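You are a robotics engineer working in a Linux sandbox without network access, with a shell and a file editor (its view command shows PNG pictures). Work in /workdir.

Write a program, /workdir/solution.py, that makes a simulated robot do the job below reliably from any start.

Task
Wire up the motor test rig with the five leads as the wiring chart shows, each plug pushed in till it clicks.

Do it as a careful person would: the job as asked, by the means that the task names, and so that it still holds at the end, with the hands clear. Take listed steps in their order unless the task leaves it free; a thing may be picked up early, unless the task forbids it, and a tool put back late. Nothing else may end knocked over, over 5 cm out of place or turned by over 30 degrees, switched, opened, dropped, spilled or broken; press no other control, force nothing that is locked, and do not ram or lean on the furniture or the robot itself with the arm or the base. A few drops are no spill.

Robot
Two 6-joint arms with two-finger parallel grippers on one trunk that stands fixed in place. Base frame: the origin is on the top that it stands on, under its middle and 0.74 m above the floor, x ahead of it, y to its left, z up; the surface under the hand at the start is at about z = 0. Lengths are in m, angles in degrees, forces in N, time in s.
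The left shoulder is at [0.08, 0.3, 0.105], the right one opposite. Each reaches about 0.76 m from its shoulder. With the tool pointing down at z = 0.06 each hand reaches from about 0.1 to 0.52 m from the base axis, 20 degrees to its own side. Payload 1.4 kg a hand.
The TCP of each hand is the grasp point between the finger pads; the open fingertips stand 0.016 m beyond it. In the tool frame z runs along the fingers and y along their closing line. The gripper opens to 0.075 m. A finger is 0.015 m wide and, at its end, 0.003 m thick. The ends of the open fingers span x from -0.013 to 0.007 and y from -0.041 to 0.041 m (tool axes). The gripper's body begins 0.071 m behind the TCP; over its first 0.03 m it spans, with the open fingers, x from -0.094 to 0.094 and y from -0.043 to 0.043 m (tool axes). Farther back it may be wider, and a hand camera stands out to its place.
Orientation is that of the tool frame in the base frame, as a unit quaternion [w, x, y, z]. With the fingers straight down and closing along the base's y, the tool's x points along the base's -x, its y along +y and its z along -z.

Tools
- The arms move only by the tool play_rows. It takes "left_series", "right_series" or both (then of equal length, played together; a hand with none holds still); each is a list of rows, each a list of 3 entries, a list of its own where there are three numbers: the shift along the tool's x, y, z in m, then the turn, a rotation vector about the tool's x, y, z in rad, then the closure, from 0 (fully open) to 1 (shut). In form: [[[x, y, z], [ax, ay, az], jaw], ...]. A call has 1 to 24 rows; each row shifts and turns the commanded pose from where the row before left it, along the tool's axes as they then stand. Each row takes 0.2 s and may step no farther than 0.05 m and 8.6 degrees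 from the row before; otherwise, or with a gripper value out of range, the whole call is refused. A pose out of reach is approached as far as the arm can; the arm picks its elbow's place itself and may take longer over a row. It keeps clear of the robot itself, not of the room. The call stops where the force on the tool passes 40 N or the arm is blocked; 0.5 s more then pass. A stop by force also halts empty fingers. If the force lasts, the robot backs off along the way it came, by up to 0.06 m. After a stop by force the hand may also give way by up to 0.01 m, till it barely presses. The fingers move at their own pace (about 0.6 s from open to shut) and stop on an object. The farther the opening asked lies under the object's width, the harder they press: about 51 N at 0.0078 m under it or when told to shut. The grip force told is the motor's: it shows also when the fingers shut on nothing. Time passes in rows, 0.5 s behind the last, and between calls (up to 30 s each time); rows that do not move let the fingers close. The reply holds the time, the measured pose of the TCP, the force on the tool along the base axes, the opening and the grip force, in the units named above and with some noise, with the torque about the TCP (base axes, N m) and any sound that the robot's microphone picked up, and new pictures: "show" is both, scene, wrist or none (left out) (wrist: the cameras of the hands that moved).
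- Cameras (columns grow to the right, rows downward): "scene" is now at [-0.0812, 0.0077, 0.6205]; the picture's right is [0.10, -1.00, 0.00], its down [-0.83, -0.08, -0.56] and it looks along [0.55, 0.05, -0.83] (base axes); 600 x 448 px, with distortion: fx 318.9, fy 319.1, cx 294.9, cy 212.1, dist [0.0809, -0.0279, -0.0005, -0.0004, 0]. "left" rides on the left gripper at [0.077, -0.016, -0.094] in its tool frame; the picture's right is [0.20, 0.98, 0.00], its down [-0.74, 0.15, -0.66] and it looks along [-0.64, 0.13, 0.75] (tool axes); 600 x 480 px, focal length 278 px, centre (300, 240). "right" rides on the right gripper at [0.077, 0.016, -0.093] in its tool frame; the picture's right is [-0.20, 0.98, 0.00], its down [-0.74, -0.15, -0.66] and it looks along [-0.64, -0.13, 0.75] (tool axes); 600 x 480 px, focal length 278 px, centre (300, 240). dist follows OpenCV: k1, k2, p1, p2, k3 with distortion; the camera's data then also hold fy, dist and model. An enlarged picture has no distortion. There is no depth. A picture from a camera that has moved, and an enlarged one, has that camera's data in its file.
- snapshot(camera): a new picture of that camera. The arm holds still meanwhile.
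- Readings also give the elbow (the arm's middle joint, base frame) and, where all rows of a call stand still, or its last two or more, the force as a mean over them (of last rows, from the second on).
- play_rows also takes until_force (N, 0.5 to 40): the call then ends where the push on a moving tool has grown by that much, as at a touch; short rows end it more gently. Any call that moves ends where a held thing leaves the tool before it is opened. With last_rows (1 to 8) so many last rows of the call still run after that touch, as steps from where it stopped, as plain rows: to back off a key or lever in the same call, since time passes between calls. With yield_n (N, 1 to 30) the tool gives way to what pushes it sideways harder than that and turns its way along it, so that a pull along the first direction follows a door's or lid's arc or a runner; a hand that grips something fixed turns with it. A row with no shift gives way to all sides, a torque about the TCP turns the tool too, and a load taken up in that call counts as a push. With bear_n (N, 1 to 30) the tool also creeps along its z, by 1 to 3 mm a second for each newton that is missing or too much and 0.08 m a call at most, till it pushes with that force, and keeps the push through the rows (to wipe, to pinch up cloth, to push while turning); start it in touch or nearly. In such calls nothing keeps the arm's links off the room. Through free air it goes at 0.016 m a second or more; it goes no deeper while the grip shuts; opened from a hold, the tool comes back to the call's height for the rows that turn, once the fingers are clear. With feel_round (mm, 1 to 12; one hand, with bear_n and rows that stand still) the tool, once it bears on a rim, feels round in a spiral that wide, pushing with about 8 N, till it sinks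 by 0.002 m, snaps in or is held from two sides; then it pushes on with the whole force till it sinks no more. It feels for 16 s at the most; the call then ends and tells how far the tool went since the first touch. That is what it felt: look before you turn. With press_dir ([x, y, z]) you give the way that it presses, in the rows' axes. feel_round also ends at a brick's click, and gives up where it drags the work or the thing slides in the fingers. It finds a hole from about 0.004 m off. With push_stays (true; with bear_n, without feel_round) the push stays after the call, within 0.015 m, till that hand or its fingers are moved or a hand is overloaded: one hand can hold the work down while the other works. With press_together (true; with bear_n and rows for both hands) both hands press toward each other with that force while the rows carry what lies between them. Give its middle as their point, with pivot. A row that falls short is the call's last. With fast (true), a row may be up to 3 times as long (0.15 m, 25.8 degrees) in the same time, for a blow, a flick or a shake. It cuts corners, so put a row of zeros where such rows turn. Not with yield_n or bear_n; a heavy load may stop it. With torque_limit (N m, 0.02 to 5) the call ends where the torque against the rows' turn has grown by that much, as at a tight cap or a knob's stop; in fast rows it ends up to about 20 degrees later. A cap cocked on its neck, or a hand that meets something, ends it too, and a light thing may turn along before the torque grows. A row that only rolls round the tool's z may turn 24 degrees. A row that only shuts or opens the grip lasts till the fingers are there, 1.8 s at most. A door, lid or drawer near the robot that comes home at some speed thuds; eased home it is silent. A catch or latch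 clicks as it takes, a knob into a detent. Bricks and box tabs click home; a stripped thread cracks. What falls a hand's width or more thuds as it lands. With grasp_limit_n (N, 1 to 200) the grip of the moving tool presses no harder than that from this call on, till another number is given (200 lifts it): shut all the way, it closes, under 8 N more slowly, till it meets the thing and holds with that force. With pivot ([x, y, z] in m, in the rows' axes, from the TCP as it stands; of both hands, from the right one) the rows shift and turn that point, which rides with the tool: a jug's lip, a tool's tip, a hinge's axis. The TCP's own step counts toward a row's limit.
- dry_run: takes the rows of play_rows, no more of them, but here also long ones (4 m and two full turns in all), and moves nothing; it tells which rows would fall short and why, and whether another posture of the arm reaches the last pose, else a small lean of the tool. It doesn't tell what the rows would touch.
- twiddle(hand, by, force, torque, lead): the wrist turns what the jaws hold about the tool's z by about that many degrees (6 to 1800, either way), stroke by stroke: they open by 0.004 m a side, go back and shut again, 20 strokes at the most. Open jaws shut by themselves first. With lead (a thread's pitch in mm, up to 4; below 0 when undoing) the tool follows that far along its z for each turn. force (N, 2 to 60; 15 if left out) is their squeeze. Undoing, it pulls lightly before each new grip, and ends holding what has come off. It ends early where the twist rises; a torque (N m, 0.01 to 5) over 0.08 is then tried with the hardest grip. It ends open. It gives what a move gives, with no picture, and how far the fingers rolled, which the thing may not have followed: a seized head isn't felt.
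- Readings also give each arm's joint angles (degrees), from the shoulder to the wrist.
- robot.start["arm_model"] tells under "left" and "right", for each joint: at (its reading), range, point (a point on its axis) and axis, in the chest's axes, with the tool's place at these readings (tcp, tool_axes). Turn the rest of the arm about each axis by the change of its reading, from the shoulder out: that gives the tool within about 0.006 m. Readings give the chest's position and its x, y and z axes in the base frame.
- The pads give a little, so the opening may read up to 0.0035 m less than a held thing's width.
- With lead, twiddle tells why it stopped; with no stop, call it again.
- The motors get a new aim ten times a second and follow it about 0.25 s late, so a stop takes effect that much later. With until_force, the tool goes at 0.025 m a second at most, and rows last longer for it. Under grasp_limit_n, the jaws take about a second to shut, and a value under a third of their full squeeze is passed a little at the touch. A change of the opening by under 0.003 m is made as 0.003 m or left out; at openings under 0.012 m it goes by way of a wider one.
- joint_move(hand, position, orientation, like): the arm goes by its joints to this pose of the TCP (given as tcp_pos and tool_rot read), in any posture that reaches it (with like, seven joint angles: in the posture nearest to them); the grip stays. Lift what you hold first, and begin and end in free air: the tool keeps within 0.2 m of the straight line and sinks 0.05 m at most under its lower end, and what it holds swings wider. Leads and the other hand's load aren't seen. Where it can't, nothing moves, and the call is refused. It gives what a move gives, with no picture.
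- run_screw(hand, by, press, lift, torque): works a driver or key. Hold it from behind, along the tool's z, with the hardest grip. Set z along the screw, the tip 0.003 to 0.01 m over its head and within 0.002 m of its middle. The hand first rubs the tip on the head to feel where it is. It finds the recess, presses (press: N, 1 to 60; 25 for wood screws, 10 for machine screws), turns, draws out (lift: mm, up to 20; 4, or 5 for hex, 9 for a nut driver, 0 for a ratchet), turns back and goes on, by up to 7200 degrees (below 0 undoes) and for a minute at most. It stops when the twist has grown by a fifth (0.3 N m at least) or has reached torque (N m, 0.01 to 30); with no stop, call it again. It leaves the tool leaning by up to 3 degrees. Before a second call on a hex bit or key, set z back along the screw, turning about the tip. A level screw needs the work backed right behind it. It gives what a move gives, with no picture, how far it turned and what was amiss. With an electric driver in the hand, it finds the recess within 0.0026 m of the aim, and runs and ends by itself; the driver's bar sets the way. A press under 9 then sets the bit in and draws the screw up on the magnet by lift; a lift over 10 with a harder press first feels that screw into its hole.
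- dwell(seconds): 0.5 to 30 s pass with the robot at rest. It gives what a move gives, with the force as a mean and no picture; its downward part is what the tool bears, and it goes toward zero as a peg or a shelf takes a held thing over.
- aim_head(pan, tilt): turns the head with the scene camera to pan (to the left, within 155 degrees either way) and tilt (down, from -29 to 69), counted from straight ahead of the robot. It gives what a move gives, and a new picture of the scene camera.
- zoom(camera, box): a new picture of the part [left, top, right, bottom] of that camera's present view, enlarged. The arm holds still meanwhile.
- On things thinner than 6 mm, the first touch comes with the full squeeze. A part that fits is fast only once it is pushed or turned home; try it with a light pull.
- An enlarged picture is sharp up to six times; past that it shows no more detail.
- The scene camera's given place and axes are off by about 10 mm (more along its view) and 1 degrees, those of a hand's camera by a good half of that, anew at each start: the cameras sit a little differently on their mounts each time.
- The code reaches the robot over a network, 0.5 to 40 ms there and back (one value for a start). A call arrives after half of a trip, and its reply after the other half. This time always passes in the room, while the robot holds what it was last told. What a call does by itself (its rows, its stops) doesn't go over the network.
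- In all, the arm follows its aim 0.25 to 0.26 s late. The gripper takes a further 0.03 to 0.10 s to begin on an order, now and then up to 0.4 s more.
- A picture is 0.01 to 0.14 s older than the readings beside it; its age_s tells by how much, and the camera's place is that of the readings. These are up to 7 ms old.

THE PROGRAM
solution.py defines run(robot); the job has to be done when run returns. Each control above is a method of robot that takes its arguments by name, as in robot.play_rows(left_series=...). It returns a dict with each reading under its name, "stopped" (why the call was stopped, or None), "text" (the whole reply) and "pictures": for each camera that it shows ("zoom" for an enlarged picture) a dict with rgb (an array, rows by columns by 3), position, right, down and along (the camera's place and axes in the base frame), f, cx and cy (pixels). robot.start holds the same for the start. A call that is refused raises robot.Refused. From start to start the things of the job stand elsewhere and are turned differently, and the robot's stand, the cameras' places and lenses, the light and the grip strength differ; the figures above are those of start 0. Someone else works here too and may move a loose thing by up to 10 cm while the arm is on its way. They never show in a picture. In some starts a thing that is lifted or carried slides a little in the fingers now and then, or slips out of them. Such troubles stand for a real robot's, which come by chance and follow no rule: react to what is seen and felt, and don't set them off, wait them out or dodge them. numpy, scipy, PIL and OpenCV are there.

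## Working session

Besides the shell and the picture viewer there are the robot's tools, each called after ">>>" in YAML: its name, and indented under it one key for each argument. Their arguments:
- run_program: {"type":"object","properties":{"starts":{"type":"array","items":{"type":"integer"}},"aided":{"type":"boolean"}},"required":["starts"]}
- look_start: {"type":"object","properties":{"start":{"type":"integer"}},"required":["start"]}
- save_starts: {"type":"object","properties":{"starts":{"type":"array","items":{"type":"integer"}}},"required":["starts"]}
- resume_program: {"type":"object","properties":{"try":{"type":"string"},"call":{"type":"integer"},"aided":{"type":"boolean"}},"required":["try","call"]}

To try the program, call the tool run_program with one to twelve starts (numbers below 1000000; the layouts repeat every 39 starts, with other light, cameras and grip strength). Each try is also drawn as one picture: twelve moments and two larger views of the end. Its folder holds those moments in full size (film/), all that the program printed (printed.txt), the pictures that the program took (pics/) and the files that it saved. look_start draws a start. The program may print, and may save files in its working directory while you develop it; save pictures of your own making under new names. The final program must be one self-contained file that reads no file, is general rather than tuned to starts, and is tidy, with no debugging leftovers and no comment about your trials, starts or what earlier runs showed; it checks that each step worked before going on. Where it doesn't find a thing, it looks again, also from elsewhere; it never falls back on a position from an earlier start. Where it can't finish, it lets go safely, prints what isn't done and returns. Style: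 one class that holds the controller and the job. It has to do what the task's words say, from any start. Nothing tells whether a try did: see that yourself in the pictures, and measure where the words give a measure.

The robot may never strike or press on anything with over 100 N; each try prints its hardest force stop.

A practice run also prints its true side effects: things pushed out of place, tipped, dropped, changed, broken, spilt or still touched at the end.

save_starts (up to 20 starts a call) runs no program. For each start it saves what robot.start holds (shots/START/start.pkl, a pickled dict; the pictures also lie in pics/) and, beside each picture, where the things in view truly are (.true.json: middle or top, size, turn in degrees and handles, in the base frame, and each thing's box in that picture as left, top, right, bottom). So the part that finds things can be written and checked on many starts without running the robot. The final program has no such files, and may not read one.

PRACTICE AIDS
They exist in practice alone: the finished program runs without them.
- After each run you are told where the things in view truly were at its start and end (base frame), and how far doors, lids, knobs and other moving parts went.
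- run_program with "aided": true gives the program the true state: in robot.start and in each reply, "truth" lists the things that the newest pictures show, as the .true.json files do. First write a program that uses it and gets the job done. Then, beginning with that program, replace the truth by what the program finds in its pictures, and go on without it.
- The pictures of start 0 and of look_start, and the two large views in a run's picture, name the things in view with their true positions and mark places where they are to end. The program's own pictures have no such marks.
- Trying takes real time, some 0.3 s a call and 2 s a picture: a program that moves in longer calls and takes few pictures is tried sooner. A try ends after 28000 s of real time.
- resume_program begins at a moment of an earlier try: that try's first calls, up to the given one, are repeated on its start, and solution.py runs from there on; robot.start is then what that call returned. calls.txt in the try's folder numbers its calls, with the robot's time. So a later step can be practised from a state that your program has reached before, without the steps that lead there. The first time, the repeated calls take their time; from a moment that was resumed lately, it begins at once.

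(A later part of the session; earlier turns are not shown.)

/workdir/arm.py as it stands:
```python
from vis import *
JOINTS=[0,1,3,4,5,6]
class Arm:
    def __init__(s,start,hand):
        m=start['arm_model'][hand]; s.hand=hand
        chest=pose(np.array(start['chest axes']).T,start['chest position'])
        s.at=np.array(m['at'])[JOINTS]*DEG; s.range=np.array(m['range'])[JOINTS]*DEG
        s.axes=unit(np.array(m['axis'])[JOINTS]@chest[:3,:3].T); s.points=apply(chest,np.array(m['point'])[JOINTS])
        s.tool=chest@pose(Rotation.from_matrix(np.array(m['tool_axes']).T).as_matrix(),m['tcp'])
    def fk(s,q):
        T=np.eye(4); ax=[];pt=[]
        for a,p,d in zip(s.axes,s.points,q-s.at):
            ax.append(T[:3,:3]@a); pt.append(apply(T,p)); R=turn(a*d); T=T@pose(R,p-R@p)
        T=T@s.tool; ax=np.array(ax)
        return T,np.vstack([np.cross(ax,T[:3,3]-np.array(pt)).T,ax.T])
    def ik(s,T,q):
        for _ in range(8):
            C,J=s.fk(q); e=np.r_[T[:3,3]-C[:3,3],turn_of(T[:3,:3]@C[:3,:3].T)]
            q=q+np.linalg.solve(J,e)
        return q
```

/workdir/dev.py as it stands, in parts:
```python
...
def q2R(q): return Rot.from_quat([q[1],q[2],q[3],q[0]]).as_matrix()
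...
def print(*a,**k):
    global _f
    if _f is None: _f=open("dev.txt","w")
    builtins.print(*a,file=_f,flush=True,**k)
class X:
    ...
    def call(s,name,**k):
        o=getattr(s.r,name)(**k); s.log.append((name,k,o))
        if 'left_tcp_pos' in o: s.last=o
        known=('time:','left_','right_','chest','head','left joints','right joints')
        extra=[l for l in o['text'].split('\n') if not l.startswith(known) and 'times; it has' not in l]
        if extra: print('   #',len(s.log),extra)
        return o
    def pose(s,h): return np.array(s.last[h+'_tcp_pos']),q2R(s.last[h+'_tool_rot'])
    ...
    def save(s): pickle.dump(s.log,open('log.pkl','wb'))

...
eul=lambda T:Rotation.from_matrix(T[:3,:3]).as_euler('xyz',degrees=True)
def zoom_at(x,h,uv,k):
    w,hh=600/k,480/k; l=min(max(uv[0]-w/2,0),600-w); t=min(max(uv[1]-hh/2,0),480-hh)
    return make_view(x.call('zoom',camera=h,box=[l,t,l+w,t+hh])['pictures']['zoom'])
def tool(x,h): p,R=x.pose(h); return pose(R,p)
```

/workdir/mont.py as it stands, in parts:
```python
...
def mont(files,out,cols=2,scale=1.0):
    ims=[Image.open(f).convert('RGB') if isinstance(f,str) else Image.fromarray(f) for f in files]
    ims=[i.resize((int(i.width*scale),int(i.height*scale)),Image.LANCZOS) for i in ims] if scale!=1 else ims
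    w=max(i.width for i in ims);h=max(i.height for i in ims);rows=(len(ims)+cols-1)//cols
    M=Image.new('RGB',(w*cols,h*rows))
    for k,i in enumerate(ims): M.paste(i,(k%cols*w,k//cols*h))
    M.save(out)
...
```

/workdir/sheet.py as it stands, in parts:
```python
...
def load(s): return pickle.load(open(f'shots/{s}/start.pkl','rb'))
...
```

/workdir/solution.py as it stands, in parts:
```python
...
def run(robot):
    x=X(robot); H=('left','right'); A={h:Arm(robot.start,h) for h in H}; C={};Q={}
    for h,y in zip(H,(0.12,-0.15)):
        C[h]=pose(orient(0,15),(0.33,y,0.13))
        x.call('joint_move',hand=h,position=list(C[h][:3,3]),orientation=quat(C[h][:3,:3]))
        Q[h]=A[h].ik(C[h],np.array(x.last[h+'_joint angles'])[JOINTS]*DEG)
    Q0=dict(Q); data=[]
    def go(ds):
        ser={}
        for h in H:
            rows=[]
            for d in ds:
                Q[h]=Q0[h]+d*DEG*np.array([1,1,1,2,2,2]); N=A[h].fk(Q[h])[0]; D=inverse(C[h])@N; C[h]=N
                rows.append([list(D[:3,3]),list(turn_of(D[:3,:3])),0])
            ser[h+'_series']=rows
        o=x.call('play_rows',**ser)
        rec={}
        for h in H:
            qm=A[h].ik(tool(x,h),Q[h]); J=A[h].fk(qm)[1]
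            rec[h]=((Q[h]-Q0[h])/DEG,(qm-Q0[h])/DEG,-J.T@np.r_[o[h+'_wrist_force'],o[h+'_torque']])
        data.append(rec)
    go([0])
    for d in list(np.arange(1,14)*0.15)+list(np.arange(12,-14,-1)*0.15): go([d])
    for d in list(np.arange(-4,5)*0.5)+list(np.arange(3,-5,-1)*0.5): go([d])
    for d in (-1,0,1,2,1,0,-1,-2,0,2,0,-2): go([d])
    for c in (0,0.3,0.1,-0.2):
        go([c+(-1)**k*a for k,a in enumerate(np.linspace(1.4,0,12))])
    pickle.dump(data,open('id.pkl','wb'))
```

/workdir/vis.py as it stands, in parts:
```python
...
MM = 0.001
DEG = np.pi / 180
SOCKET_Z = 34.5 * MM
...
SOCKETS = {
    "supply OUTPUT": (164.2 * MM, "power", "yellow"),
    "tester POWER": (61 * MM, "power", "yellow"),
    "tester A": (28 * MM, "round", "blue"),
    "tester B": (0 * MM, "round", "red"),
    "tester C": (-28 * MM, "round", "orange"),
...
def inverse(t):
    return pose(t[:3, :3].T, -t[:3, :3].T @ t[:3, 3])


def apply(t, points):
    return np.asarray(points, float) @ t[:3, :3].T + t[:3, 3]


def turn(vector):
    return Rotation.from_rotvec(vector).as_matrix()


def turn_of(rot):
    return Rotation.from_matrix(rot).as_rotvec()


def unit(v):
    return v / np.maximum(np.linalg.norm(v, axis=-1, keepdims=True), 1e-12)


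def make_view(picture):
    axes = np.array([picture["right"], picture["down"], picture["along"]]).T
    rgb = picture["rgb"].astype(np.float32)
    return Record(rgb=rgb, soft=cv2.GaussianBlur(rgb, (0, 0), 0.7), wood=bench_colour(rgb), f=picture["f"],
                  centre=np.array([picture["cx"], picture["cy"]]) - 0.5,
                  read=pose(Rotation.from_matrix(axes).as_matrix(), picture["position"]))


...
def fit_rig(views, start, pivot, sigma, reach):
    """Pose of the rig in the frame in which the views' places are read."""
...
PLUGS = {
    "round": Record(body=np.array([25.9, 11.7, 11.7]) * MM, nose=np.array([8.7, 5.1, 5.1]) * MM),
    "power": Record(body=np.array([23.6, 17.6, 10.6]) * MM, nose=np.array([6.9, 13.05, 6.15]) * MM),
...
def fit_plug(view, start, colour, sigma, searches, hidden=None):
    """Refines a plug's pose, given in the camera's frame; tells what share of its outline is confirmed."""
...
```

>>> run_program:
  starts: [0,2]
  aided: true

```text
start 0: the program crashed; ended at 53 s after 72 calls; force stops 0; side effects: none; picture: runs/008_start0/film.png
truly, at the start (base frame, m): yellow lead middle [0.213, 0.294, 0.003]; yellow plug middle [0.311, 0.276, 0.006], turned -115.0 degrees; yellow plug middle [0.288, 0.229, 0.006], turned -115.0 degrees; orange lead middle [0.239, 0.114, 0.003]; orange plug middle [0.341, 0.141, 0.006], turned -83.0 degrees; orange plug middle [0.328, 0.093, 0.006], turned -87.0 degrees; white lead middle [0.252, 0.032, 0.003]; white plug middle [0.35, 0.04, 0.005], turned -101.0 degrees; white plug middle [0.344, -0.008, 0.005], turned -98.0 degrees; blue lead middle [0.233, -0.132, 0.003]; blue plug middle [0.314, -0.073, 0.006], turned -68.0 degrees; blue plug middle [0.333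, -0.121, 0.006], turned -68.0 degrees; red lead middle [0.248, -0.228, 0.003]; red plug middle [0.339, -0.187, 0.006], turned -80.0 degrees; red plug middle [0.347, -0.238, 0.006], turned -80.0 degrees; scrap tray middle [0.357, -0.42, 0.015], turned -90.0 degrees
truly, at the end (base frame, m): yellow lead middle [0.213, 0.294, 0.003]; yellow plug middle [0.311, 0.276, 0.006], turned -115.0 degrees; yellow plug middle [0.288, 0.229, 0.006], turned -115.0 degrees; orange lead middle [0.239, 0.114, 0.003]; orange plug middle [0.341, 0.141, 0.006], turned -83.0 degrees; orange plug middle [0.328, 0.093, 0.006], turned -87.0 degrees; white lead middle [0.252, 0.032, 0.003]; white plug middle [0.35, 0.04, 0.005], turned -101.0 degrees; white plug middle [0.344, -0.008, 0.005], turned -98.0 degrees; blue lead middle [0.233, -0.132, 0.003]; blue plug middle [0.314, -0.073, 0.006], turned -68.0 degrees; blue plug middle [0.333, -0.121, 0.006], turned -68.0 degrees; red lead middle [0.248, -0.228, 0.003]; red plug middle [0.339, -0.187, 0.006], turned -80.0 degrees; red plug middle [0.347, -0.238, 0.006], turned -80.0 degrees; wiring chart middle [0.595, 0.109, 0.133], turned -86.0 degrees
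Traceback (most recent call last):
  File "solution.py", line 32, in run
    go([c+(-1)**k*a for k,a in enumerate(np.linspace(1.4,0,12))])
    ~~^^^^^^^^^^^^^^^^^^^^^^^^^^^^^^^^^^^^^^^^^^^^^^^^^^^^^^^^^^^
  File "solution.py", line 21, in go
    o=x.call('play_rows',**ser)
  File "/workdir/dev.py", line 20, in call
    o=getattr(s.r,name)(**k); s.log.append((name,k,o))
Refused: row 1 steps farther than a row can; nothing moved

start 2: the program crashed; ended at 54 s after 72 calls; force stops 0; side effects: none; picture: runs/008_start2/film.png
truly, at the start (base frame, m): yellow lead middle [0.209, 0.3, 0.003]; yellow plug middle [0.306, 0.277, 0.006], turned -118.0 degrees; yellow plug middle [0.282, 0.231, 0.006], turned -118.0 degrees; orange lead middle [0.252, 0.192, 0.003]; orange plug middle [0.348, 0.167, 0.006], turned -119.0 degrees; orange plug middle [0.322, 0.122, 0.006], turned -119.0 degrees; white lead middle [0.193, 0.05, 0.003]; white plug middle [0.293, 0.055, 0.005], turned -102.0 degrees; white plug middle [0.282, 0.005, 0.005], turned -102.0 degrees; blue lead middle [0.254, -0.034, 0.003]; blue plug middle [0.353, -0.056, 0.006], turned -119.0 degrees; blue plug middle [0.328, -0.101, 0.006], turned -119.0 degrees; red lead middle [0.386, -0.227, 0.003]; red plug middle [0.49, -0.241, 0.006], turned -123.0 degrees; red plug middle [0.461, -0.284, 0.006], turned -123.0 degrees; scrap tray middle [0.357, -0.42, 0.015], turned -90.0 degrees
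truly, at the end (base frame, m): yellow lead middle [0.209, 0.3, 0.003]; yellow plug middle [0.306, 0.277, 0.006], turned -118.0 degrees; yellow plug middle [0.282, 0.231, 0.006], turned -118.0 degrees; orange lead middle [0.252, 0.192, 0.003]; orange plug middle [0.348, 0.167, 0.006], turned -119.0 degrees; orange plug middle [0.322, 0.122, 0.006], turned -119.0 degrees; white lead middle [0.193, 0.05, 0.003]; white plug middle [0.293, 0.055, 0.005], turned -102.0 degrees; white plug middle [0.282, 0.005, 0.005], turned -102.0 degrees; blue lead middle [0.254, -0.034, 0.003]; blue plug middle [0.353, -0.056, 0.006], turned -119.0 degrees; blue plug middle [0.328, -0.101, 0.006], turned -119.0 degrees; red lead middle [0.386, -0.227, 0.003]; red plug middle [0.49, -0.241, 0.006], turned -123.0 degrees; red plug middle [0.461, -0.284, 0.006], turned -123.0 degrees; wiring chart middle [0.618, 0.061, 0.133], turned -86.0 degrees
Traceback (most recent call last):
  File "solution.py", line 32, in run
    go([c+(-1)**k*a for k,a in enumerate(np.linspace(1.4,0,12))])
    ~~^^^^^^^^^^^^^^^^^^^^^^^^^^^^^^^^^^^^^^^^^^^^^^^^^^^^^^^^^^^
  File "solution.py", line 21, in go
    o=x.call('play_rows',**ser)
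  File "/workdir/dev.py", line 20, in call
    o=getattr(s.r,name)(**k); s.log.append((name,k,o))
Refused: row 1 steps farther than a row can; nothing moved
```

```bash
cd /workdir; sed -i 's/np.array(\[1,1,1,2,2,2\])/np.array([1,1,-1,1.5,1.5,1.5])/; s/^        data.append(rec)/        data.append(rec); pickle.dump(data,open("id.pkl","wb"))/; s/for d in (-1,0,1,2,1,0,-1,-2,0,2,0,-2)/for d in (-1,0,1,2,1,0,-1,-2,0,2,0,-2,-1)/' solution.py
```

```text
(no output)
```

>>> run_program:
  starts: [0,2]
  aided: true

```text
start 0: the program ran to its end; ended at 65 s after 76 calls; force stops 0; side effects: none; picture: runs/009_start0/film.png
truly, at the start (base frame, m): yellow lead middle [0.213, 0.294, 0.003]; yellow plug middle [0.311, 0.276, 0.006], turned -115.0 degrees; yellow plug middle [0.288, 0.229, 0.006], turned -115.0 degrees; orange lead middle [0.239, 0.114, 0.003]; orange plug middle [0.341, 0.141, 0.006], turned -83.0 degrees; orange plug middle [0.328, 0.093, 0.006], turned -87.0 degrees; white lead middle [0.252, 0.032, 0.003]; white plug middle [0.35, 0.04, 0.005], turned -101.0 degrees; white plug middle [0.344, -0.008, 0.005], turned -98.0 degrees; blue lead middle [0.233, -0.132, 0.003]; blue plug middle [0.314, -0.073, 0.006], turned -68.0 degrees; blue plug middle [0.333, -0.121, 0.006], turned -68.0 degrees; red lead middle [0.248, -0.228, 0.003]; red plug middle [0.339, -0.187, 0.006], turned -80.0 degrees; red plug middle [0.347, -0.238, 0.006], turned -80.0 degrees; scrap tray middle [0.357, -0.42, 0.015], turned -90.0 degrees
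truly, at the end (base frame, m): yellow lead middle [0.213, 0.294, 0.003]; yellow plug middle [0.311, 0.276, 0.006], turned -115.0 degrees; yellow plug middle [0.288, 0.229, 0.006], turned -115.0 degrees; orange lead middle [0.239, 0.114, 0.003]; orange plug middle [0.341, 0.141, 0.006], turned -83.0 degrees; orange plug middle [0.328, 0.093, 0.006], turned -87.0 degrees; white lead middle [0.252, 0.032, 0.003]; white plug middle [0.35, 0.04, 0.005], turned -101.0 degrees; white plug middle [0.344, -0.008, 0.005], turned -98.0 degrees; blue lead middle [0.233, -0.132, 0.003]; blue plug middle [0.314, -0.073, 0.006], turned -68.0 degrees; blue plug middle [0.333, -0.121, 0.006], turned -68.0 degrees; red lead middle [0.248, -0.228, 0.003]; red plug middle [0.339, -0.187, 0.006], turned -80.0 degrees; red plug middle [0.347, -0.238, 0.006], turned -80.0 degrees; wiring chart middle [0.595, 0.109, 0.133], turned -86.0 degrees

start 2: the program ran to its end; ended at 66 s after 76 calls; force stops 0; side effects: none; picture: runs/009_start2/film.png
truly, at the start (base frame, m): yellow lead middle [0.209, 0.3, 0.003]; yellow plug middle [0.306, 0.277, 0.006], turned -118.0 degrees; yellow plug middle [0.282, 0.231, 0.006], turned -118.0 degrees; orange lead middle [0.252, 0.192, 0.003]; orange plug middle [0.348, 0.167, 0.006], turned -119.0 degrees; orange plug middle [0.322, 0.122, 0.006], turned -119.0 degrees; white lead middle [0.193, 0.05, 0.003]; white plug middle [0.293, 0.055, 0.005], turned -102.0 degrees; white plug middle [0.282, 0.005, 0.005], turned -102.0 degrees; blue lead middle [0.254, -0.034, 0.003]; blue plug middle [0.353, -0.056, 0.006], turned -119.0 degrees; blue plug middle [0.328, -0.101, 0.006], turned -119.0 degrees; red lead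 middle [0.386, -0.227, 0.003]; red plug middle [0.49, -0.241, 0.006], turned -123.0 degrees; red plug middle [0.461, -0.284, 0.006], turned -123.0 degrees; scrap tray middle [0.357, -0.42, 0.015], turned -90.0 degrees
truly, at the end (base frame, m): yellow lead middle [0.209, 0.3, 0.003]; yellow plug middle [0.306, 0.277, 0.006], turned -118.0 degrees; yellow plug middle [0.282, 0.231, 0.006], turned -118.0 degrees; orange lead middle [0.252, 0.192, 0.003]; orange plug middle [0.348, 0.167, 0.006], turned -119.0 degrees; orange plug middle [0.322, 0.122, 0.006], turned -119.0 degrees; white lead middle [0.193, 0.05, 0.003]; white plug middle [0.293, 0.055, 0.005], turned -102.0 degrees; white plug middle [0.282, 0.005, 0.005], turned -102.0 degrees; blue lead middle [0.254, -0.034, 0.003]; blue plug middle [0.353, -0.056, 0.006], turned -119.0 degrees; blue plug middle [0.328, -0.101, 0.006], turned -119.0 degrees; red lead middle [0.386, -0.227, 0.003]; red plug middle [0.49, -0.241, 0.006], turned -123.0 degrees; red plug middle [0.461, -0.284, 0.006], turned -123.0 degrees; wiring chart middle [0.618, 0.061, 0.133], turned -86.0 degrees
```

```bash
cd /workdir; cat > plot.py <<'EOF'
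import numpy as np,cv2
def plot(series,w=330,h=260,title='',dots=True):
    im=np.full((h,w,3),255,np.uint8); P=np.vstack([np.c_[s[0],s[1]] for s in series]); lo,hi=P.min(0),P.max(0); hi=np.where(hi-lo<1e-9,lo+1,hi)
    tr=lambda p:np.c_[35+(p[:,0]-lo[0])/(hi[0]-lo[0])*(w-45),h-20-(p[:,1]-lo[1])/(hi[1]-lo[1])*(h-40)].astype(np.int32)
    z=tr(np.zeros((1,2)))[0]; cv2.line(im,(0,z[1]),(w,z[1]),(200,)*3); cv2.line(im,(z[0],0),(z[0],h),(200,)*3)
    for k,s in enumerate(series):
        c=[(200,0,0),(0,140,0),(0,0,220),(200,120,0),(150,0,150),(0,150,150)][k%6]; p=tr(np.c_[s[0],s[1]])
        if len(s)<3: cv2.polylines(im,[p],False,c,1,cv2.LINE_AA)
        if dots:
            for a in p: cv2.circle(im,tuple(map(int,a)),2,c,-1)
    for t,at in ((title,(60,12)),('%.3g'%hi[1],(0,22)),('%.3g'%lo[1],(0,h-22)),('%.3g'%lo[0],(30,h-5)),('%.3g'%hi[0],(w-35,h-5))): cv2.putText(im,t,at,0,0.38,(0,0,0),1,cv2.LINE_AA)
    return im
EOF
python3 -c "
import pickle,numpy as np
from plot import plot; from mont import mont
np.set_printoptions(precision=2,suppress=True,linewidth=200)
ims=[]
for st in (0,2):
  D=pickle.load(open(f'runs/009_start{st}/id.pkl','rb'))
  for h in ('left','right'):
    c=np.array([d[h][0] for d in D]); m=np.array([d[h][1] for d in D])
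    for j in range(6): ims.append(plot([(c[a:b,j],(m-c)[a:b,j]) for a,b in ((0,40),(40,57),(57,70))],title=f'{st} {h} J{j+1}',w=280,h=220))
    print((m-c)[70:])
mont(ims,'tmp/m.png',6)
"
```

```text
[[-0.03 -0.26  0.21  0.04 -0.15 -0.13]
 [-0.1  -0.35  0.53 -0.19 -0.11 -0.14]
 [ 0.05 -0.    0.09  0.04  0.14  0.11]
 [ 0.04  0.24 -0.15  0.04  0.16 -0.2 ]]
[[ 0.07 -0.5   0.65 -0.15  0.13 -0.07]
 [-0.07 -0.12  0.32 -0.07 -0.01 -0.  ]
 [-0.05  0.13  0.04  0.21 -0.03 -0.08]
 [-0.07  0.36 -0.07 -0.02  0.09 -0.07]]
[[ 0.02 -0.47  0.47 -0.09 -0.23 -0.08]
 [-0.06 -0.21  0.11  0.04 -0.2  -0.09]
 [ 0.1  -0.03 -0.05  0.29  0.07 -0.06]
 [ 0.21  0.22 -0.22  0.16  0.2  -0.04]]
[[ 0.06 -0.16  0.34 -0.34  0.08 -0.07]
 [ 0.08 -0.45  0.69 -0.26 -0.05 -0.09]
 [ 0.07 -0.24  0.47  0.01 -0.05  0.04]
 [ 0.01  0.09  0.13  0.26  0.02  0.15]]
```

View /workdir/tmp/m.png

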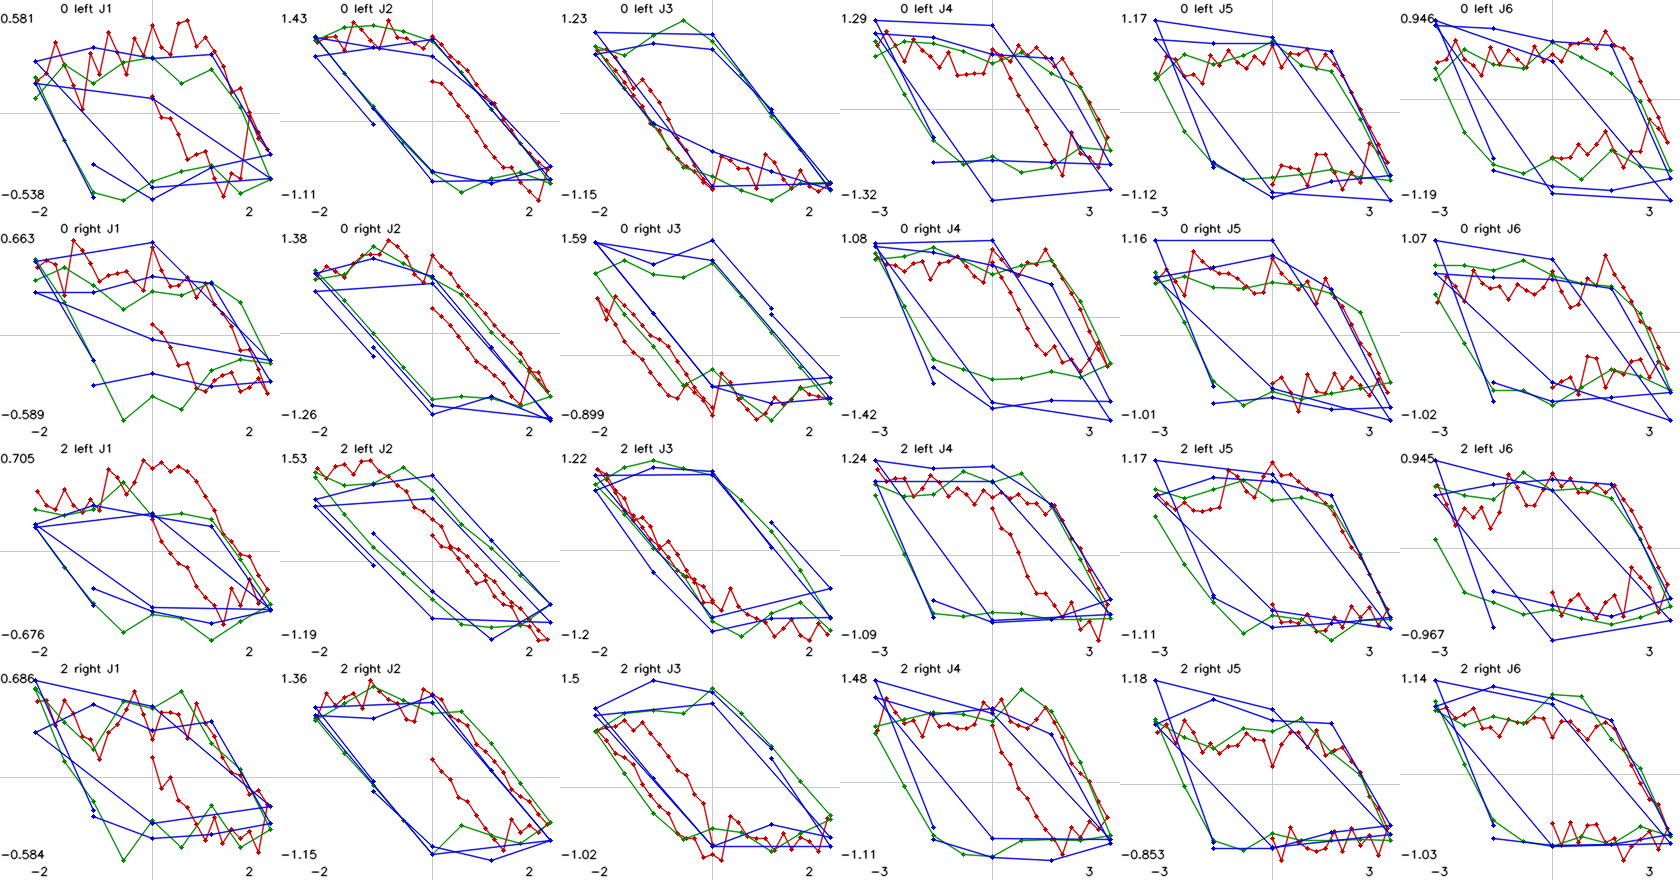

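```bash
cd /workdir; python3 -c "
import pickle,numpy as np
from plot import plot; from mont import mont
np.set_printoptions(precision=2,suppress=True,linewidth=200)
ims=[]
for st in (0,2):
  D=pickle.load(open(f'runs/009_start{st}/id.pkl','rb'))
  for h in ('left',):
    c=np.array([d[h][0] for d in D]); m=np.array([d[h][1] for d in D]); t=np.array([d[h][2] for d in D])
    for j in range(6): ims.append(plot([((c-m)[a:b,j],t[a:b,j],0) for a,b in ((0,40),(40,57),(57,70))],title=f'{st} {h} J{j+1}',w=280,h=220))
mont(ims,'tmp/m.png',6)
"
```

```text
(no output)
```

View /workdir/tmp/m.png

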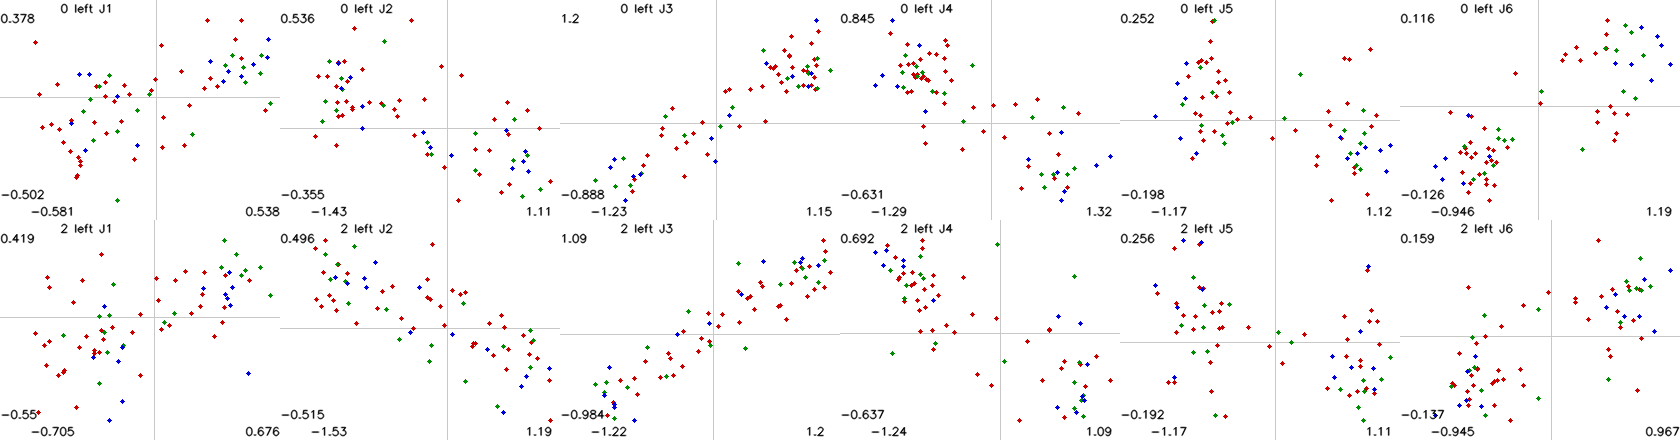

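```bash
cd /workdir; python3 - <<'EOF'
s=open('vis.py').read()
s=s.replace('[25.9, 11.7, 11.7]','[26.7, 12.0, 12.0]').replace('[8.7, 5.1, 5.1]','[9.0, 5.2, 5.2]')
open('vis.py','w').write(s)
EOF
cat >> arm.py <<'EOF'
STIFF=np.array([80,80,80,15,15,15.]); BAND=np.array([0.4,1.1,1.05,0.9,0.8,0.75])*DEG
def quat(R): q=Rotation.from_matrix(R).as_quat(); return [float(q[3]),*map(float,q[:3])]
class Ctl:
    def __init__(s,x,h,start):
        s.x,s.h,s.A=x,h,Arm(start,h); s.jaw=0; s.lag=np.array([-BAND,BAND]); s.read(); s.C=s.T
    def read(s):
        o=s.x.last; q=o[s.h+'_tool_rot']; s.T=pose(Rotation.from_quat([*q[1:],q[0]]).as_matrix(),o[s.h+'_tcp_pos'])
        s.q=s.A.ik(s.T,np.array(o[s.h+'_joint angles'])[JOINTS]*DEG); s.J=s.A.fk(s.q)[1]; s.F=np.array(o[s.h+'_wrist_force'])
    def sync(s,T):
        s.x.call('joint_move',hand=s.h,position=list(T[:3,3]),orientation=quat(T[:3,:3])); s.C=T; s.read()
    def play(s,Ts,step=0.04,**k):
        rows=[]
        for T in Ts:
            D=inverse(s.C)@T; rv=turn_of(D[:3,:3]); n=max(1,int(np.ceil(max(np.linalg.norm(D[:3,3])/step,np.linalg.norm(rv)/0.14))))
            for i in range(n): rows.append([list(turn(rv*i/n).T@D[:3,3]/n),list(rv/n),s.jaw])
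            s.C=T
        o=s.x.call('play_rows',**{s.h+'_series':rows},**k); s.read(); return o
    def fine(s,T,dead=0.08*DEG,**k):
        q0=s.q; q=s.A.ik(T,s.q); e=q-s.q; go=abs(e)>dead; side=(e>0)*1; J=np.arange(6)
        c=np.where(go,q+s.lag[side,J],s.q+s.lag.mean(0))
        o=s.play([s.A.fk(c)[0]],**k)
        moved=go&((s.q-q0)*np.sign(e)>0.1*DEG)
        s.info='e%s miss%s'%(e/DEG,(s.q-q)/DEG)
        return o
EOF
cat > solution.py <<'EOF'
import sys; sys.path.insert(0,'/workdir')
from dev import *
from dev import print
from arm import *
def run(robot):
    x=X(robot); h='left'; col='orange'; sock='tester C'
    st=pickle.load(open('/workdir/shots/0/start.pkl','rb'))
    a=Ctl(x,h,st); a.jaw=1; a.sync(pose(np.eye(3),(0,0,0.004))@a.T)
    w=make_view(x.call('snapshot',camera=h)['pictures'][h]); mount=inverse(tool(x,h))@w.read
    rig=pose(turn(np.array([-1.4,4.2,-1.3])*DEG),(0.399,0.066,-0.005))
    ax=np.array([-0.95,-0.01,0.31]);ax=unit(ax);yy=unit(np.cross(np.cross(ax,[0,1,0]),ax))
    P=inverse(mount)@pose(np.array([ax,yy,np.cross(ax,yy)]).T,np.array([-13.97,-5.31,22.11])*MM); P[:3,3]*=1.026
    S=np.array([0,SOCKETS[sock][0],SOCKET_Z]); first=[1]; N=[0.009,0,0]
    def look():
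        nonlocal rig,P
        z=zoom_at(x,h,(290,230),2); tl=z.read@inverse(mount)
        q=fit_rig([z],rig,apply(inverse(rig),tl[:3,3]),np.array([.004,.004,.004,.02,.02,.02]),0.02 if first else 0);rig=q.pose;first.clear()
        y=zoom_at(x,h,(290,215),4.5)
        f=fit_plug(y,P,col,np.array([.002,.002,.002,1e-4,.05,.05]),np.array([2,1,0.7,0.5])*MM);P=f.pose
        T=inverse(rig)@z.read@P
        print(len(x.log),'tip',(apply(T,N)-S)*1e3,'ang',eul(T)[1:],'inhand',(mount@P)[:3,3]*1e3,'%.2f'%f.agree,'rig',eul(rig),'F',a.F)
        return T,z
    def servo(gap,n,off=(0,0)):
        for i in range(n):
            T,z=look(); tip=apply(T,N); e=S+[-gap,off[0],off[1]]-tip
            rv=np.cross(T[:3,0],[1,0,0])
            if abs(e[1:]).max()<0.0004 and abs(e[0])<0.002 and np.linalg.norm(rv)<1.5*DEG: break
            D=turn(rv); G=rig@pose(D,tip+e-D@tip)@inverse(rig)
            a.fine(G@a.T); print('      ',a.info)
        return T
    servo(0.012,3); T=servo(0.004,10)
    d=rig[:3,0]; tip=apply(rig@T,N); q0=a.q; J=a.J.copy()
    way=np.linalg.solve(J,np.r_[d,0,0,0]); tau=J.T@np.r_[d,np.cross(tip-a.T[:3,3],d)]
    print('way deg/mm',way/DEG/1e3,'deg/N',tau/STIFF/DEG)
    for adv,F in [(2,0),(4,0),(6,0),(7,2),(8,4),(9,7),(10,10),(11,13),(12,16),(13,19),(13,22),(13,25),(13,28),(13,31)]:
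        c=q0+way*adv*MM+np.sign(way)*BAND+tau*F/STIFF
        o=a.play([a.A.fk(c)[0]]*2); print('  push',adv,F,(a.q-q0)/DEG); look()
        if 'click' in o['text'] or o['stopped']: break
    x.call('snapshot',camera='scene')
    x.save()
EOF
```

```text
(no output)
```

>>> resume_program:
  try: "runs/005_start0"
  call: 24
  aided: true

```text
start 0: the program ran to its end; ended at 41 s after 84 calls; force stops 0; side effects: rig orange lead b is still touched; picture: runs/010_start0/film.png
truly, at the start (base frame, m): yellow lead middle [0.213, 0.294, 0.003]; yellow plug middle [0.311, 0.276, 0.006], turned -115.0 degrees; yellow plug middle [0.288, 0.229, 0.006], turned -115.0 degrees; orange lead middle [0.239, 0.114, 0.003]; orange plug middle [0.341, 0.141, 0.006], turned -83.0 degrees; orange plug middle [0.328, 0.093, 0.006], turned -87.0 degrees; white lead middle [0.252, 0.032, 0.003]; white plug middle [0.35, 0.04, 0.005], turned -101.0 degrees; white plug middle [0.344, -0.008, 0.005], turned -98.0 degrees; blue lead middle [0.233, -0.132, 0.003]; blue plug middle [0.314, -0.073, 0.006], turned -68.0 degrees; blue plug middle [0.333, -0.121, 0.006], turned -68.0 degrees; red lead middle [0.248, -0.228, 0.003]; red plug middle [0.339, -0.187, 0.006], turned -80.0 degrees; red plug middle [0.347, -0.238, 0.006], turned -80.0 degrees; scrap tray middle [0.357, -0.42, 0.015], turned -90.0 degrees
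truly, at the end (base frame, m): yellow lead middle [0.213, 0.294, 0.003]; yellow plug middle [0.311, 0.276, 0.006], turned -115.0 degrees; yellow plug middle [0.288, 0.229, 0.006], turned -115.0 degrees; orange lead middle [0.265, 0.072, 0.014]; orange plug middle [0.341, 0.142, 0.006], turned -69.0 degrees; orange plug middle [0.374, 0.046, 0.035], turned -90.0 degrees; white lead middle [0.252, 0.032, 0.003]; white plug middle [0.35, 0.04, 0.005], turned -101.0 degrees; white plug middle [0.344, -0.008, 0.005], turned -98.0 degrees; blue lead middle [0.233, -0.132, 0.003]; blue plug middle [0.314, -0.073, 0.006], turned -68.0 degrees; blue plug middle [0.333, -0.121, 0.006], turned -68.0 degrees; red lead middle [0.248, -0.228, 0.003]; red plug middle [0.339, -0.187, 0.006], turned -80.0 degrees; red plug middle [0.347, -0.238, 0.006], turned -80.0 degrees; scrap tray middle [0.357, -0.42, 0.015], turned -90.0 degrees
```

```bash
cd /workdir; cat $(ls -d runs/* | tail -1)/dev.txt
```

```text
   # 2 ['taken']
4 tip [-28.02  -2.03  -6.57] ang [-0.27  1.12] inhand [-16.38  -4.54  24.64] 0.64 rig [-1.45  4.02 -1.27] F [-0.4  0.4 -0.9]
       e[-2.01  2.05 -4.19  1.76 -0.8  -3.08] miss[-0.26 -0.24  0.13 -0.2  -0.17  0.5 ]
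7 tip [-11.45  -1.12   1.08] ang [0.59 0.71] inhand [-16.13  -4.56  24.38] 0.58 rig [-1.49  3.42 -1.27] F [-1.3  0.9 -0.9]
       e[ 0.06 -0.76  1.45 -1.31  0.22 -0.7 ] miss[-0.01  0.52  0.5   0.25 -0.14 -0.01]
10 tip [-15.63   3.47  -7.23] ang [ 1.01 -0.11] inhand [-16.19  -4.55  24.46] 0.57 rig [-1.55  3.34 -1.17] F [ 1.2 -1.4 -0.5]
       e[ 0.32  0.08 -1.6   0.81  0.72  0.33] miss[ 0.09 -0.27 -0.08 -0.   -0.02 -0.08]
13 tip [-11.44  -0.08   2.68] ang [0.12 0.19] inhand [-16.01  -4.57  24.25] 0.59 rig [-1.48  3.21 -1.36] F [-1.   0.  -1.2]
       e[-0.65  1.22 -1.02 -0.44 -0.11 -0.85] miss[-0.13 -0.42  0.71 -0.34 -0.24 -0.04]
16 tip [-6.43 -0.41 -0.42] ang [-0.01 -0.37] inhand [-16.02  -4.6   24.29] 0.57 rig [-1.55  3.24 -1.14] F [-2.6  1.8 -0.3]
       e[-0.24  0.41 -0.66  0.31  0.03  0.13] miss[-0.22 -0.13  0.03  0.01 -0.08 -0.12]
19 tip [-3.38  0.65  0.75] ang [ 0.19 -0.05] inhand [-15.97  -4.61  24.25] 0.57 rig [-1.49  3.14 -0.96] F [-1.4  0.8 -0.2]
       e[ 0.2  -0.12  0.36 -0.35  0.17  0.22] miss[ 0.13  0.07  0.54 -0.11  0.13  0.45]
22 tip [-5.    2.98 -3.43] ang [0.34 0.71] inhand [-16.02  -4.58  24.31] 0.54 rig [-1.48  3.05 -1.22] F [ 2.1  0.  -0.5]
       e[ 0.26  0.08 -0.85  0.38  0.1  -0.47] miss[ 0.06  0.03 -0.16  0.33  0.03  0.07]
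25 tip [-4.98  0.45  0.22] ang [0.1  0.14] inhand [-16.    -4.57  24.3 ] 0.56 rig [-1.41  3.04 -1.39] F [-1.9  1.4  0.1]
       e[-0.02  0.14 -0.12 -0.14  0.03 -0.16] miss[ 0.04  0.05 -0.05 -0.21  0.13 -0.43]
28 tip [-3.19 -0.79  0.28] ang [-0.1  -0.45] inhand [-15.97  -4.58  24.29] 0.56 rig [-1.44  3.1  -1.34] F [-1.5  1.3 -0.5]
       e[-0.01 -0.09  0.16  0.11  0.04  0.44] miss[-0.12  0.05  0.69  0.01 -0.16 -0.01]
31 tip [-6.17  1.9  -4.18] ang [ 0.37 -0.16] inhand [-16.08  -4.58  24.4 ] 0.55 rig [-1.43  3.31 -1.18] F [ 2.3 -1.4  0.5]
       e[ 0.11  0.23 -1.22  0.75  0.29  0.22] miss[ 0.02 -0.09  0.11  0.22  0.08  0.1 ]
34 tip [-4.84  1.94  0.31] ang [0.35 0.29] inhand [-15.99  -4.56  24.32] 0.56 rig [-1.39  3.02 -1.27] F [-0.8  2.6 -0.7]
       e[ 0.23  0.13 -0.05 -0.38  0.2  -0.1 ] miss[-0.08  0.04  0.1  -0.19 -0.08 -0.15]
37 tip [-3.72  0.45 -0.33] ang [-0.03  0.25] inhand [-15.96  -4.55  24.27] 0.54 rig [-1.36  3.15 -1.5 ] F [-1.4  1.4  0.6]
       e[ 0.04 -0.02 -0.06  0.05 -0.07 -0.2 ] miss[-0.13  0.14  0.09 -0.09  0.2  -0.12]
40 tip [-3.91  0.41 -1.86] ang [-0.03 -0.22] inhand [-15.99  -4.57  24.3 ] 0.56 rig [-1.5   3.16 -1.28] F [ 0.   0.1 -0.7]
       e[ 0.05  0.03 -0.49  0.54  0.04  0.26] miss[-0.12  0.12  0.1   0.19  0.02 -0.07]
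way deg/mm [-0.09  0.17 -0.23  0.05 -0.02 -0.09] deg/N [-0.18 -0.03 -0.16 -0.78  0.45  0.02]
  push 2 0 [-0.28  0.3  -0.4   0.22 -0.21 -0.37]
44 tip [-3.47  2.1  -1.24] ang [ 0.59 -0.1 ] inhand [-15.97  -4.54  24.28] 0.54 rig [-1.5   3.12 -1.09] F [-0.2  0.6 -1.7]
  push 4 0 [-0.41  0.47 -0.63  0.32 -0.15 -0.61]
47 tip [-2.53  2.62 -1.62] ang [ 0.61 -0.08] inhand [-15.96  -4.52  24.27] 0.54 rig [-1.48  3.16 -1.06] F [-2.2  1.9 -0.5]
  push 6 0 [-0.64  0.76 -0.97  0.42 -0.27 -0.83]
50 tip [-0.7   2.83 -1.62] ang [0.68 0.01] inhand [-16.    -4.51  24.32] 0.57 rig [-1.53  3.09 -1.12] F [-2.4  1.  -0.5]
  push 7 2 [-0.84  1.4  -2.08  1.37 -0.59 -1.18]
53 tip [-0.77  2.88 -1.57] ang [ 1.54 -0.26] inhand [-15.96  -4.49  24.27] 0.54 rig [-1.5   2.89 -1.01] F [-2.6  1.9 -0.6]
  push 8 4 [-0.99  1.57 -2.37  1.58 -0.84 -1.19]
56 tip [-0.78  2.84 -1.56] ang [ 1.82 -0.29] inhand [-15.95  -4.51  24.26] 0.54 rig [-1.53  2.76 -0.93] F [-6.5  1.5 -0.6]
  push 9 7 [-1.04  1.64 -2.52  1.66 -0.84 -1.12]
59 tip [-0.74  2.85 -1.58] ang [ 1.87 -0.28] inhand [-15.99  -4.5   24.3 ] 0.55 rig [-1.55  2.66 -0.81] F [-8.3  0.9 -0.7]
  push 10 10 [-1.12  1.74 -2.71  1.75 -0.84 -1.09]
62 tip [-0.74  2.86 -1.56] ang [ 2.11 -0.23] inhand [-16.01  -4.49  24.32] 0.56 rig [-1.56  2.47 -0.71] F [-10.3   1.8  -1.2]
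  push 11 13 [-1.23  1.91 -2.99  1.96 -0.93 -1.06]
65 tip [-0.68  2.94 -1.58] ang [ 2.26 -0.09] inhand [-16.07  -4.44  24.38] 0.57 rig [-1.56  2.35 -0.59] F [-12.5   1.6  -1. ]
  push 12 16 [-1.48  1.89 -3.01  1.85 -1.29 -1.06]
68 tip [-0.71  2.84 -1.56] ang [ 2.6  -0.08] inhand [-16.03  -4.49  24.34] 0.57 rig [-1.61  2.21 -0.56] F [-15.    1.8  -1.4]
  push 13 19 [-1.63  2.04 -3.35  2.05 -1.47 -1.08]
71 tip [-0.74  2.85 -1.5 ] ang [ 2.84 -0.02] inhand [-16.04  -4.49  24.35] 0.57 rig [-1.6   2.11 -0.46] F [-17.4   1.4  -1.9]
  push 13 22 [-1.77  2.06 -3.35  1.96 -1.56 -0.98]
74 tip [-0.73  2.85 -1.52] ang [3.   0.02] inhand [-16.03  -4.49  24.35] 0.56 rig [-1.62  1.92 -0.38] F [-19.3  -0.1   0.1]
  push 13 25 [-1.85  2.39 -3.9   2.43 -1.61 -0.92]
77 tip [-0.72  2.88 -1.49] ang [3.2  0.06] inhand [-16.02  -4.47  24.34] 0.56 rig [-1.64  1.8  -0.25] F [-22.5   1.   -1.2]
  push 13 28 [-1.91  2.34 -3.79  2.21 -1.64 -0.88]
80 tip [-0.73  2.9  -1.46] ang [3.28 0.15] inhand [-16.    -4.47  24.31] 0.55 rig [-1.65  1.67 -0.22] F [-23.8   0.7  -1.1]
  push 13 31 [-1.93  2.29 -3.77  2.15 -1.56 -0.8 ]
83 tip [-0.74  2.9  -1.44] ang [3.29 0.16] inhand [-15.99  -4.46  24.34] 0.54 rig [-1.67  1.57 -0.13] F [-25.8   1.4  -1.5]
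   # 84 ['taken']
```

```bash
cd /workdir; cat runs/010_start0/pics/056_zoom.json; python3 - <<'EOF'
s=open('solution.py').read()
i=s.index("    for adv,F in")
s=s[:i]+'''    for adv,F in [(2,0),(4,0),(6,0)]:
        c=q0+way*adv*MM+np.sign(way)*BAND+tau*F/STIFF
        o=a.play([a.A.fk(c)[0]]*2); print('  push',adv,F,(a.q-q0)/DEG); look()
    o=a.play([a.C]*2,bear_n=20,feel_round=4,press_dir=list(a.C[:3,:3].T@d)); print(o['time'],o['stopped']); look()
    x.call('snapshot',camera='scene')
    x.save()
'''
open('solution.py','w').write(s)
EOF
```

```text
{"position": [0.2651, 0.0289, 0.1167], "right": [-0.1689, 0.9843, -0.0514], "down": [0.5376, 0.1356, 0.8323], "along": [0.8262, 0.1129, -0.552], "f": 556.9, "cx": 320.0, "cy": 260.0, "age_s": 0.027}
```

>>> resume_program:
  try: "runs/005_start0"
  call: 24
  aided: true

```text
start 0: the program ran to its end; ended at 45 s after 47 calls; force stops 0; side effects: rig orange lead b is still touched; picture: runs/011_start0/film.png
truly, at the start (base frame, m): yellow lead middle [0.213, 0.294, 0.003]; yellow plug middle [0.311, 0.276, 0.006], turned -115.0 degrees; yellow plug middle [0.288, 0.229, 0.006], turned -115.0 degrees; orange lead middle [0.239, 0.114, 0.003]; orange plug middle [0.341, 0.141, 0.006], turned -83.0 degrees; orange plug middle [0.328, 0.093, 0.006], turned -87.0 degrees; white lead middle [0.252, 0.032, 0.003]; white plug middle [0.35, 0.04, 0.005], turned -101.0 degrees; white plug middle [0.344, -0.008, 0.005], turned -98.0 degrees; blue lead middle [0.233, -0.132, 0.003]; blue plug middle [0.314, -0.073, 0.006], turned -68.0 degrees; blue plug middle [0.333, -0.121, 0.006], turned -68.0 degrees; red lead middle [0.248, -0.228, 0.003]; red plug middle [0.339, -0.187, 0.006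], turned -80.0 degrees; red plug middle [0.347, -0.238, 0.006], turned -80.0 degrees; scrap tray middle [0.357, -0.42, 0.015], turned -90.0 degrees
truly, at the end (base frame, m): yellow lead middle [0.213, 0.294, 0.003]; yellow plug middle [0.311, 0.276, 0.006], turned -115.0 degrees; yellow plug middle [0.288, 0.229, 0.006], turned -115.0 degrees; orange lead middle [0.266, 0.071, 0.023]; orange plug middle [0.34, 0.144, 0.006], turned -68.0 degrees; orange plug middle [0.374, 0.044, 0.044], turned -93.0 degrees; white lead middle [0.252, 0.032, 0.003]; white plug middle [0.35, 0.04, 0.005], turned -101.0 degrees; white plug middle [0.344, -0.008, 0.005], turned -98.0 degrees; blue lead middle [0.233, -0.132, 0.003]; blue plug middle [0.314, -0.073, 0.006], turned -68.0 degrees; blue plug middle [0.333, -0.121, 0.006], turned -68.0 degrees; red lead middle [0.248, -0.228, 0.003]; red plug middle [0.339, -0.187, 0.006], turned -80.0 degrees; red plug middle [0.347, -0.238, 0.006], turned -80.0 degrees; scrap tray middle [0.357, -0.42, 0.015], turned -90.0 degrees
```

```bash
cd /workdir; tail -12 $(ls -d runs/* | tail -1)/dev.txt
```

```text
34 tip [-2.79 -0.08 -0.05] ang [-0.14  0.1 ] inhand [-15.94  -4.58  24.28] 0.56 rig [-1.44  3.05 -1.24] F [ 0.8 -0.1 -0.1]
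way deg/mm [-0.09  0.17 -0.23  0.05 -0.02 -0.09] deg/N [-0.18 -0.03 -0.16 -0.77  0.45  0.02]
  push 2 0 [-0.31  0.1  -0.2   0.13 -0.16 -0.41]
37 tip [-2.25 -0.3   0.52] ang [-0.12 -0.02] inhand [-15.89  -4.55  24.21] 0.54 rig [-1.45  3.16 -1.11] F [-1.8  1.2 -0.5]
  push 4 0 [-0.38  0.63 -0.77  0.39 -0.23 -0.56]
40 tip [-1.48 -0.73 -0.38] ang [-0.02 -0.15] inhand [-15.95  -4.54  24.28] 0.55 rig [-1.5   3.13 -1.11] F [-2.4  1.2 -0.2]
  push 6 0 [-0.49  0.88 -1.3   0.97 -0.24 -0.88]
43 tip [-0.99 -0.01  0.18] ang [ 0.2 -0.2] inhand [-15.94  -4.51  24.25] 0.54 rig [-1.46  3.15 -1.05] F [-3.   1.5  0.2]
   # 44 ['the left tool went since the first touch: [0.0011, -0.0007, 0.0072]']
44.8 None
46 tip [-1.69 -0.48  3.87] ang [14.44 -3.11] inhand [-16.22  -4.53  24.51] 0.56 rig [-1.75  1.7  -0.31] F [-8.1 -1.2  6.1]
   # 47 ['taken']
```

```bash
cd /workdir; cat >> dev.py <<'EOF'
def replay_cmd(run,upto,h):
    C=None
    for n,k,o in pickle.load(open(f'/workdir/runs/{run}/log.pkl','rb'))[:upto]:
        if n=='joint_move' and k['hand']==h: C=pose(q2R(k['orientation']),k['position'])
        if n=='play_rows' and C is not None:
            for r in k.get(h+'_series',[]): C=C@pose(turn(r[1]),r[0])
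    return C
EOF
python3 - <<'EOF'
s=open('solution.py').read()
s=s.replace("a.sync(pose(np.eye(3),(0,0,0.004))@a.T)","a.C=replay_cmd('011_start0',43,h)")
s=s.replace("servo(0.012,3); T=servo(0.004,10)","T,_=look()")
i=s.index("    for adv,F in")
s=s[:i]+'''    for adv,F in [(0,2),(1,4),(2,7),(3,10),(4,13),(5,16),(6,19),(7,22),(8,25),(8,28),(8,31),(8,34)]:
        c=q0+way*adv*MM+np.sign(way)*BAND+tau*F/STIFF
        o=a.play([a.A.fk(c)[0]]*2); print('  push',adv,F,(a.q-q0)/DEG); look()
        if 'click' in o['text'] or o['stopped']: break
    x.call('snapshot',camera='scene')
    x.save()
'''
open('solution.py','w').write(s)
EOF
```

```text
(no output)
```

>>> resume_program:
  try: "runs/011_start0"
  call: 67
  aided: true

```text
start 0: the program ran to its end; ended at 39 s after 40 calls; force stops 0; side effects: rig orange lead b is still touched; picture: runs/012_start0/film.png
truly, at the start (base frame, m): yellow lead middle [0.213, 0.294, 0.003]; yellow plug middle [0.311, 0.276, 0.006], turned -115.0 degrees; yellow plug middle [0.288, 0.229, 0.006], turned -115.0 degrees; orange lead middle [0.239, 0.114, 0.003]; orange plug middle [0.341, 0.141, 0.006], turned -83.0 degrees; orange plug middle [0.328, 0.093, 0.006], turned -87.0 degrees; white lead middle [0.252, 0.032, 0.003]; white plug middle [0.35, 0.04, 0.005], turned -101.0 degrees; white plug middle [0.344, -0.008, 0.005], turned -98.0 degrees; blue lead middle [0.233, -0.132, 0.003]; blue plug middle [0.314, -0.073, 0.006], turned -68.0 degrees; blue plug middle [0.333, -0.121, 0.006], turned -68.0 degrees; red lead middle [0.248, -0.228, 0.003]; red plug middle [0.339, -0.187, 0.006], turned -80.0 degrees; red plug middle [0.347, -0.238, 0.006], turned -80.0 degrees; scrap tray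 middle [0.357, -0.42, 0.015], turned -90.0 degrees
truly, at the end (base frame, m): yellow lead middle [0.213, 0.294, 0.003]; yellow plug middle [0.311, 0.276, 0.006], turned -115.0 degrees; yellow plug middle [0.288, 0.229, 0.006], turned -115.0 degrees; orange lead middle [0.266, 0.071, 0.014]; orange plug middle [0.341, 0.143, 0.006], turned -69.0 degrees; orange plug middle [0.376, 0.043, 0.037], turned -91.0 degrees; white lead middle [0.252, 0.032, 0.003]; white plug middle [0.35, 0.04, 0.005], turned -101.0 degrees; white plug middle [0.344, -0.008, 0.005], turned -98.0 degrees; blue lead middle [0.233, -0.132, 0.003]; blue plug middle [0.314, -0.073, 0.006], turned -68.0 degrees; blue plug middle [0.333, -0.121, 0.006], turned -68.0 degrees; red lead middle [0.248, -0.228, 0.003]; red plug middle [0.339, -0.187, 0.006], turned -80.0 degrees; red plug middle [0.347, -0.238, 0.006], turned -80.0 degrees; scrap tray middle [0.357, -0.42, 0.015], turned -90.0 degrees
```

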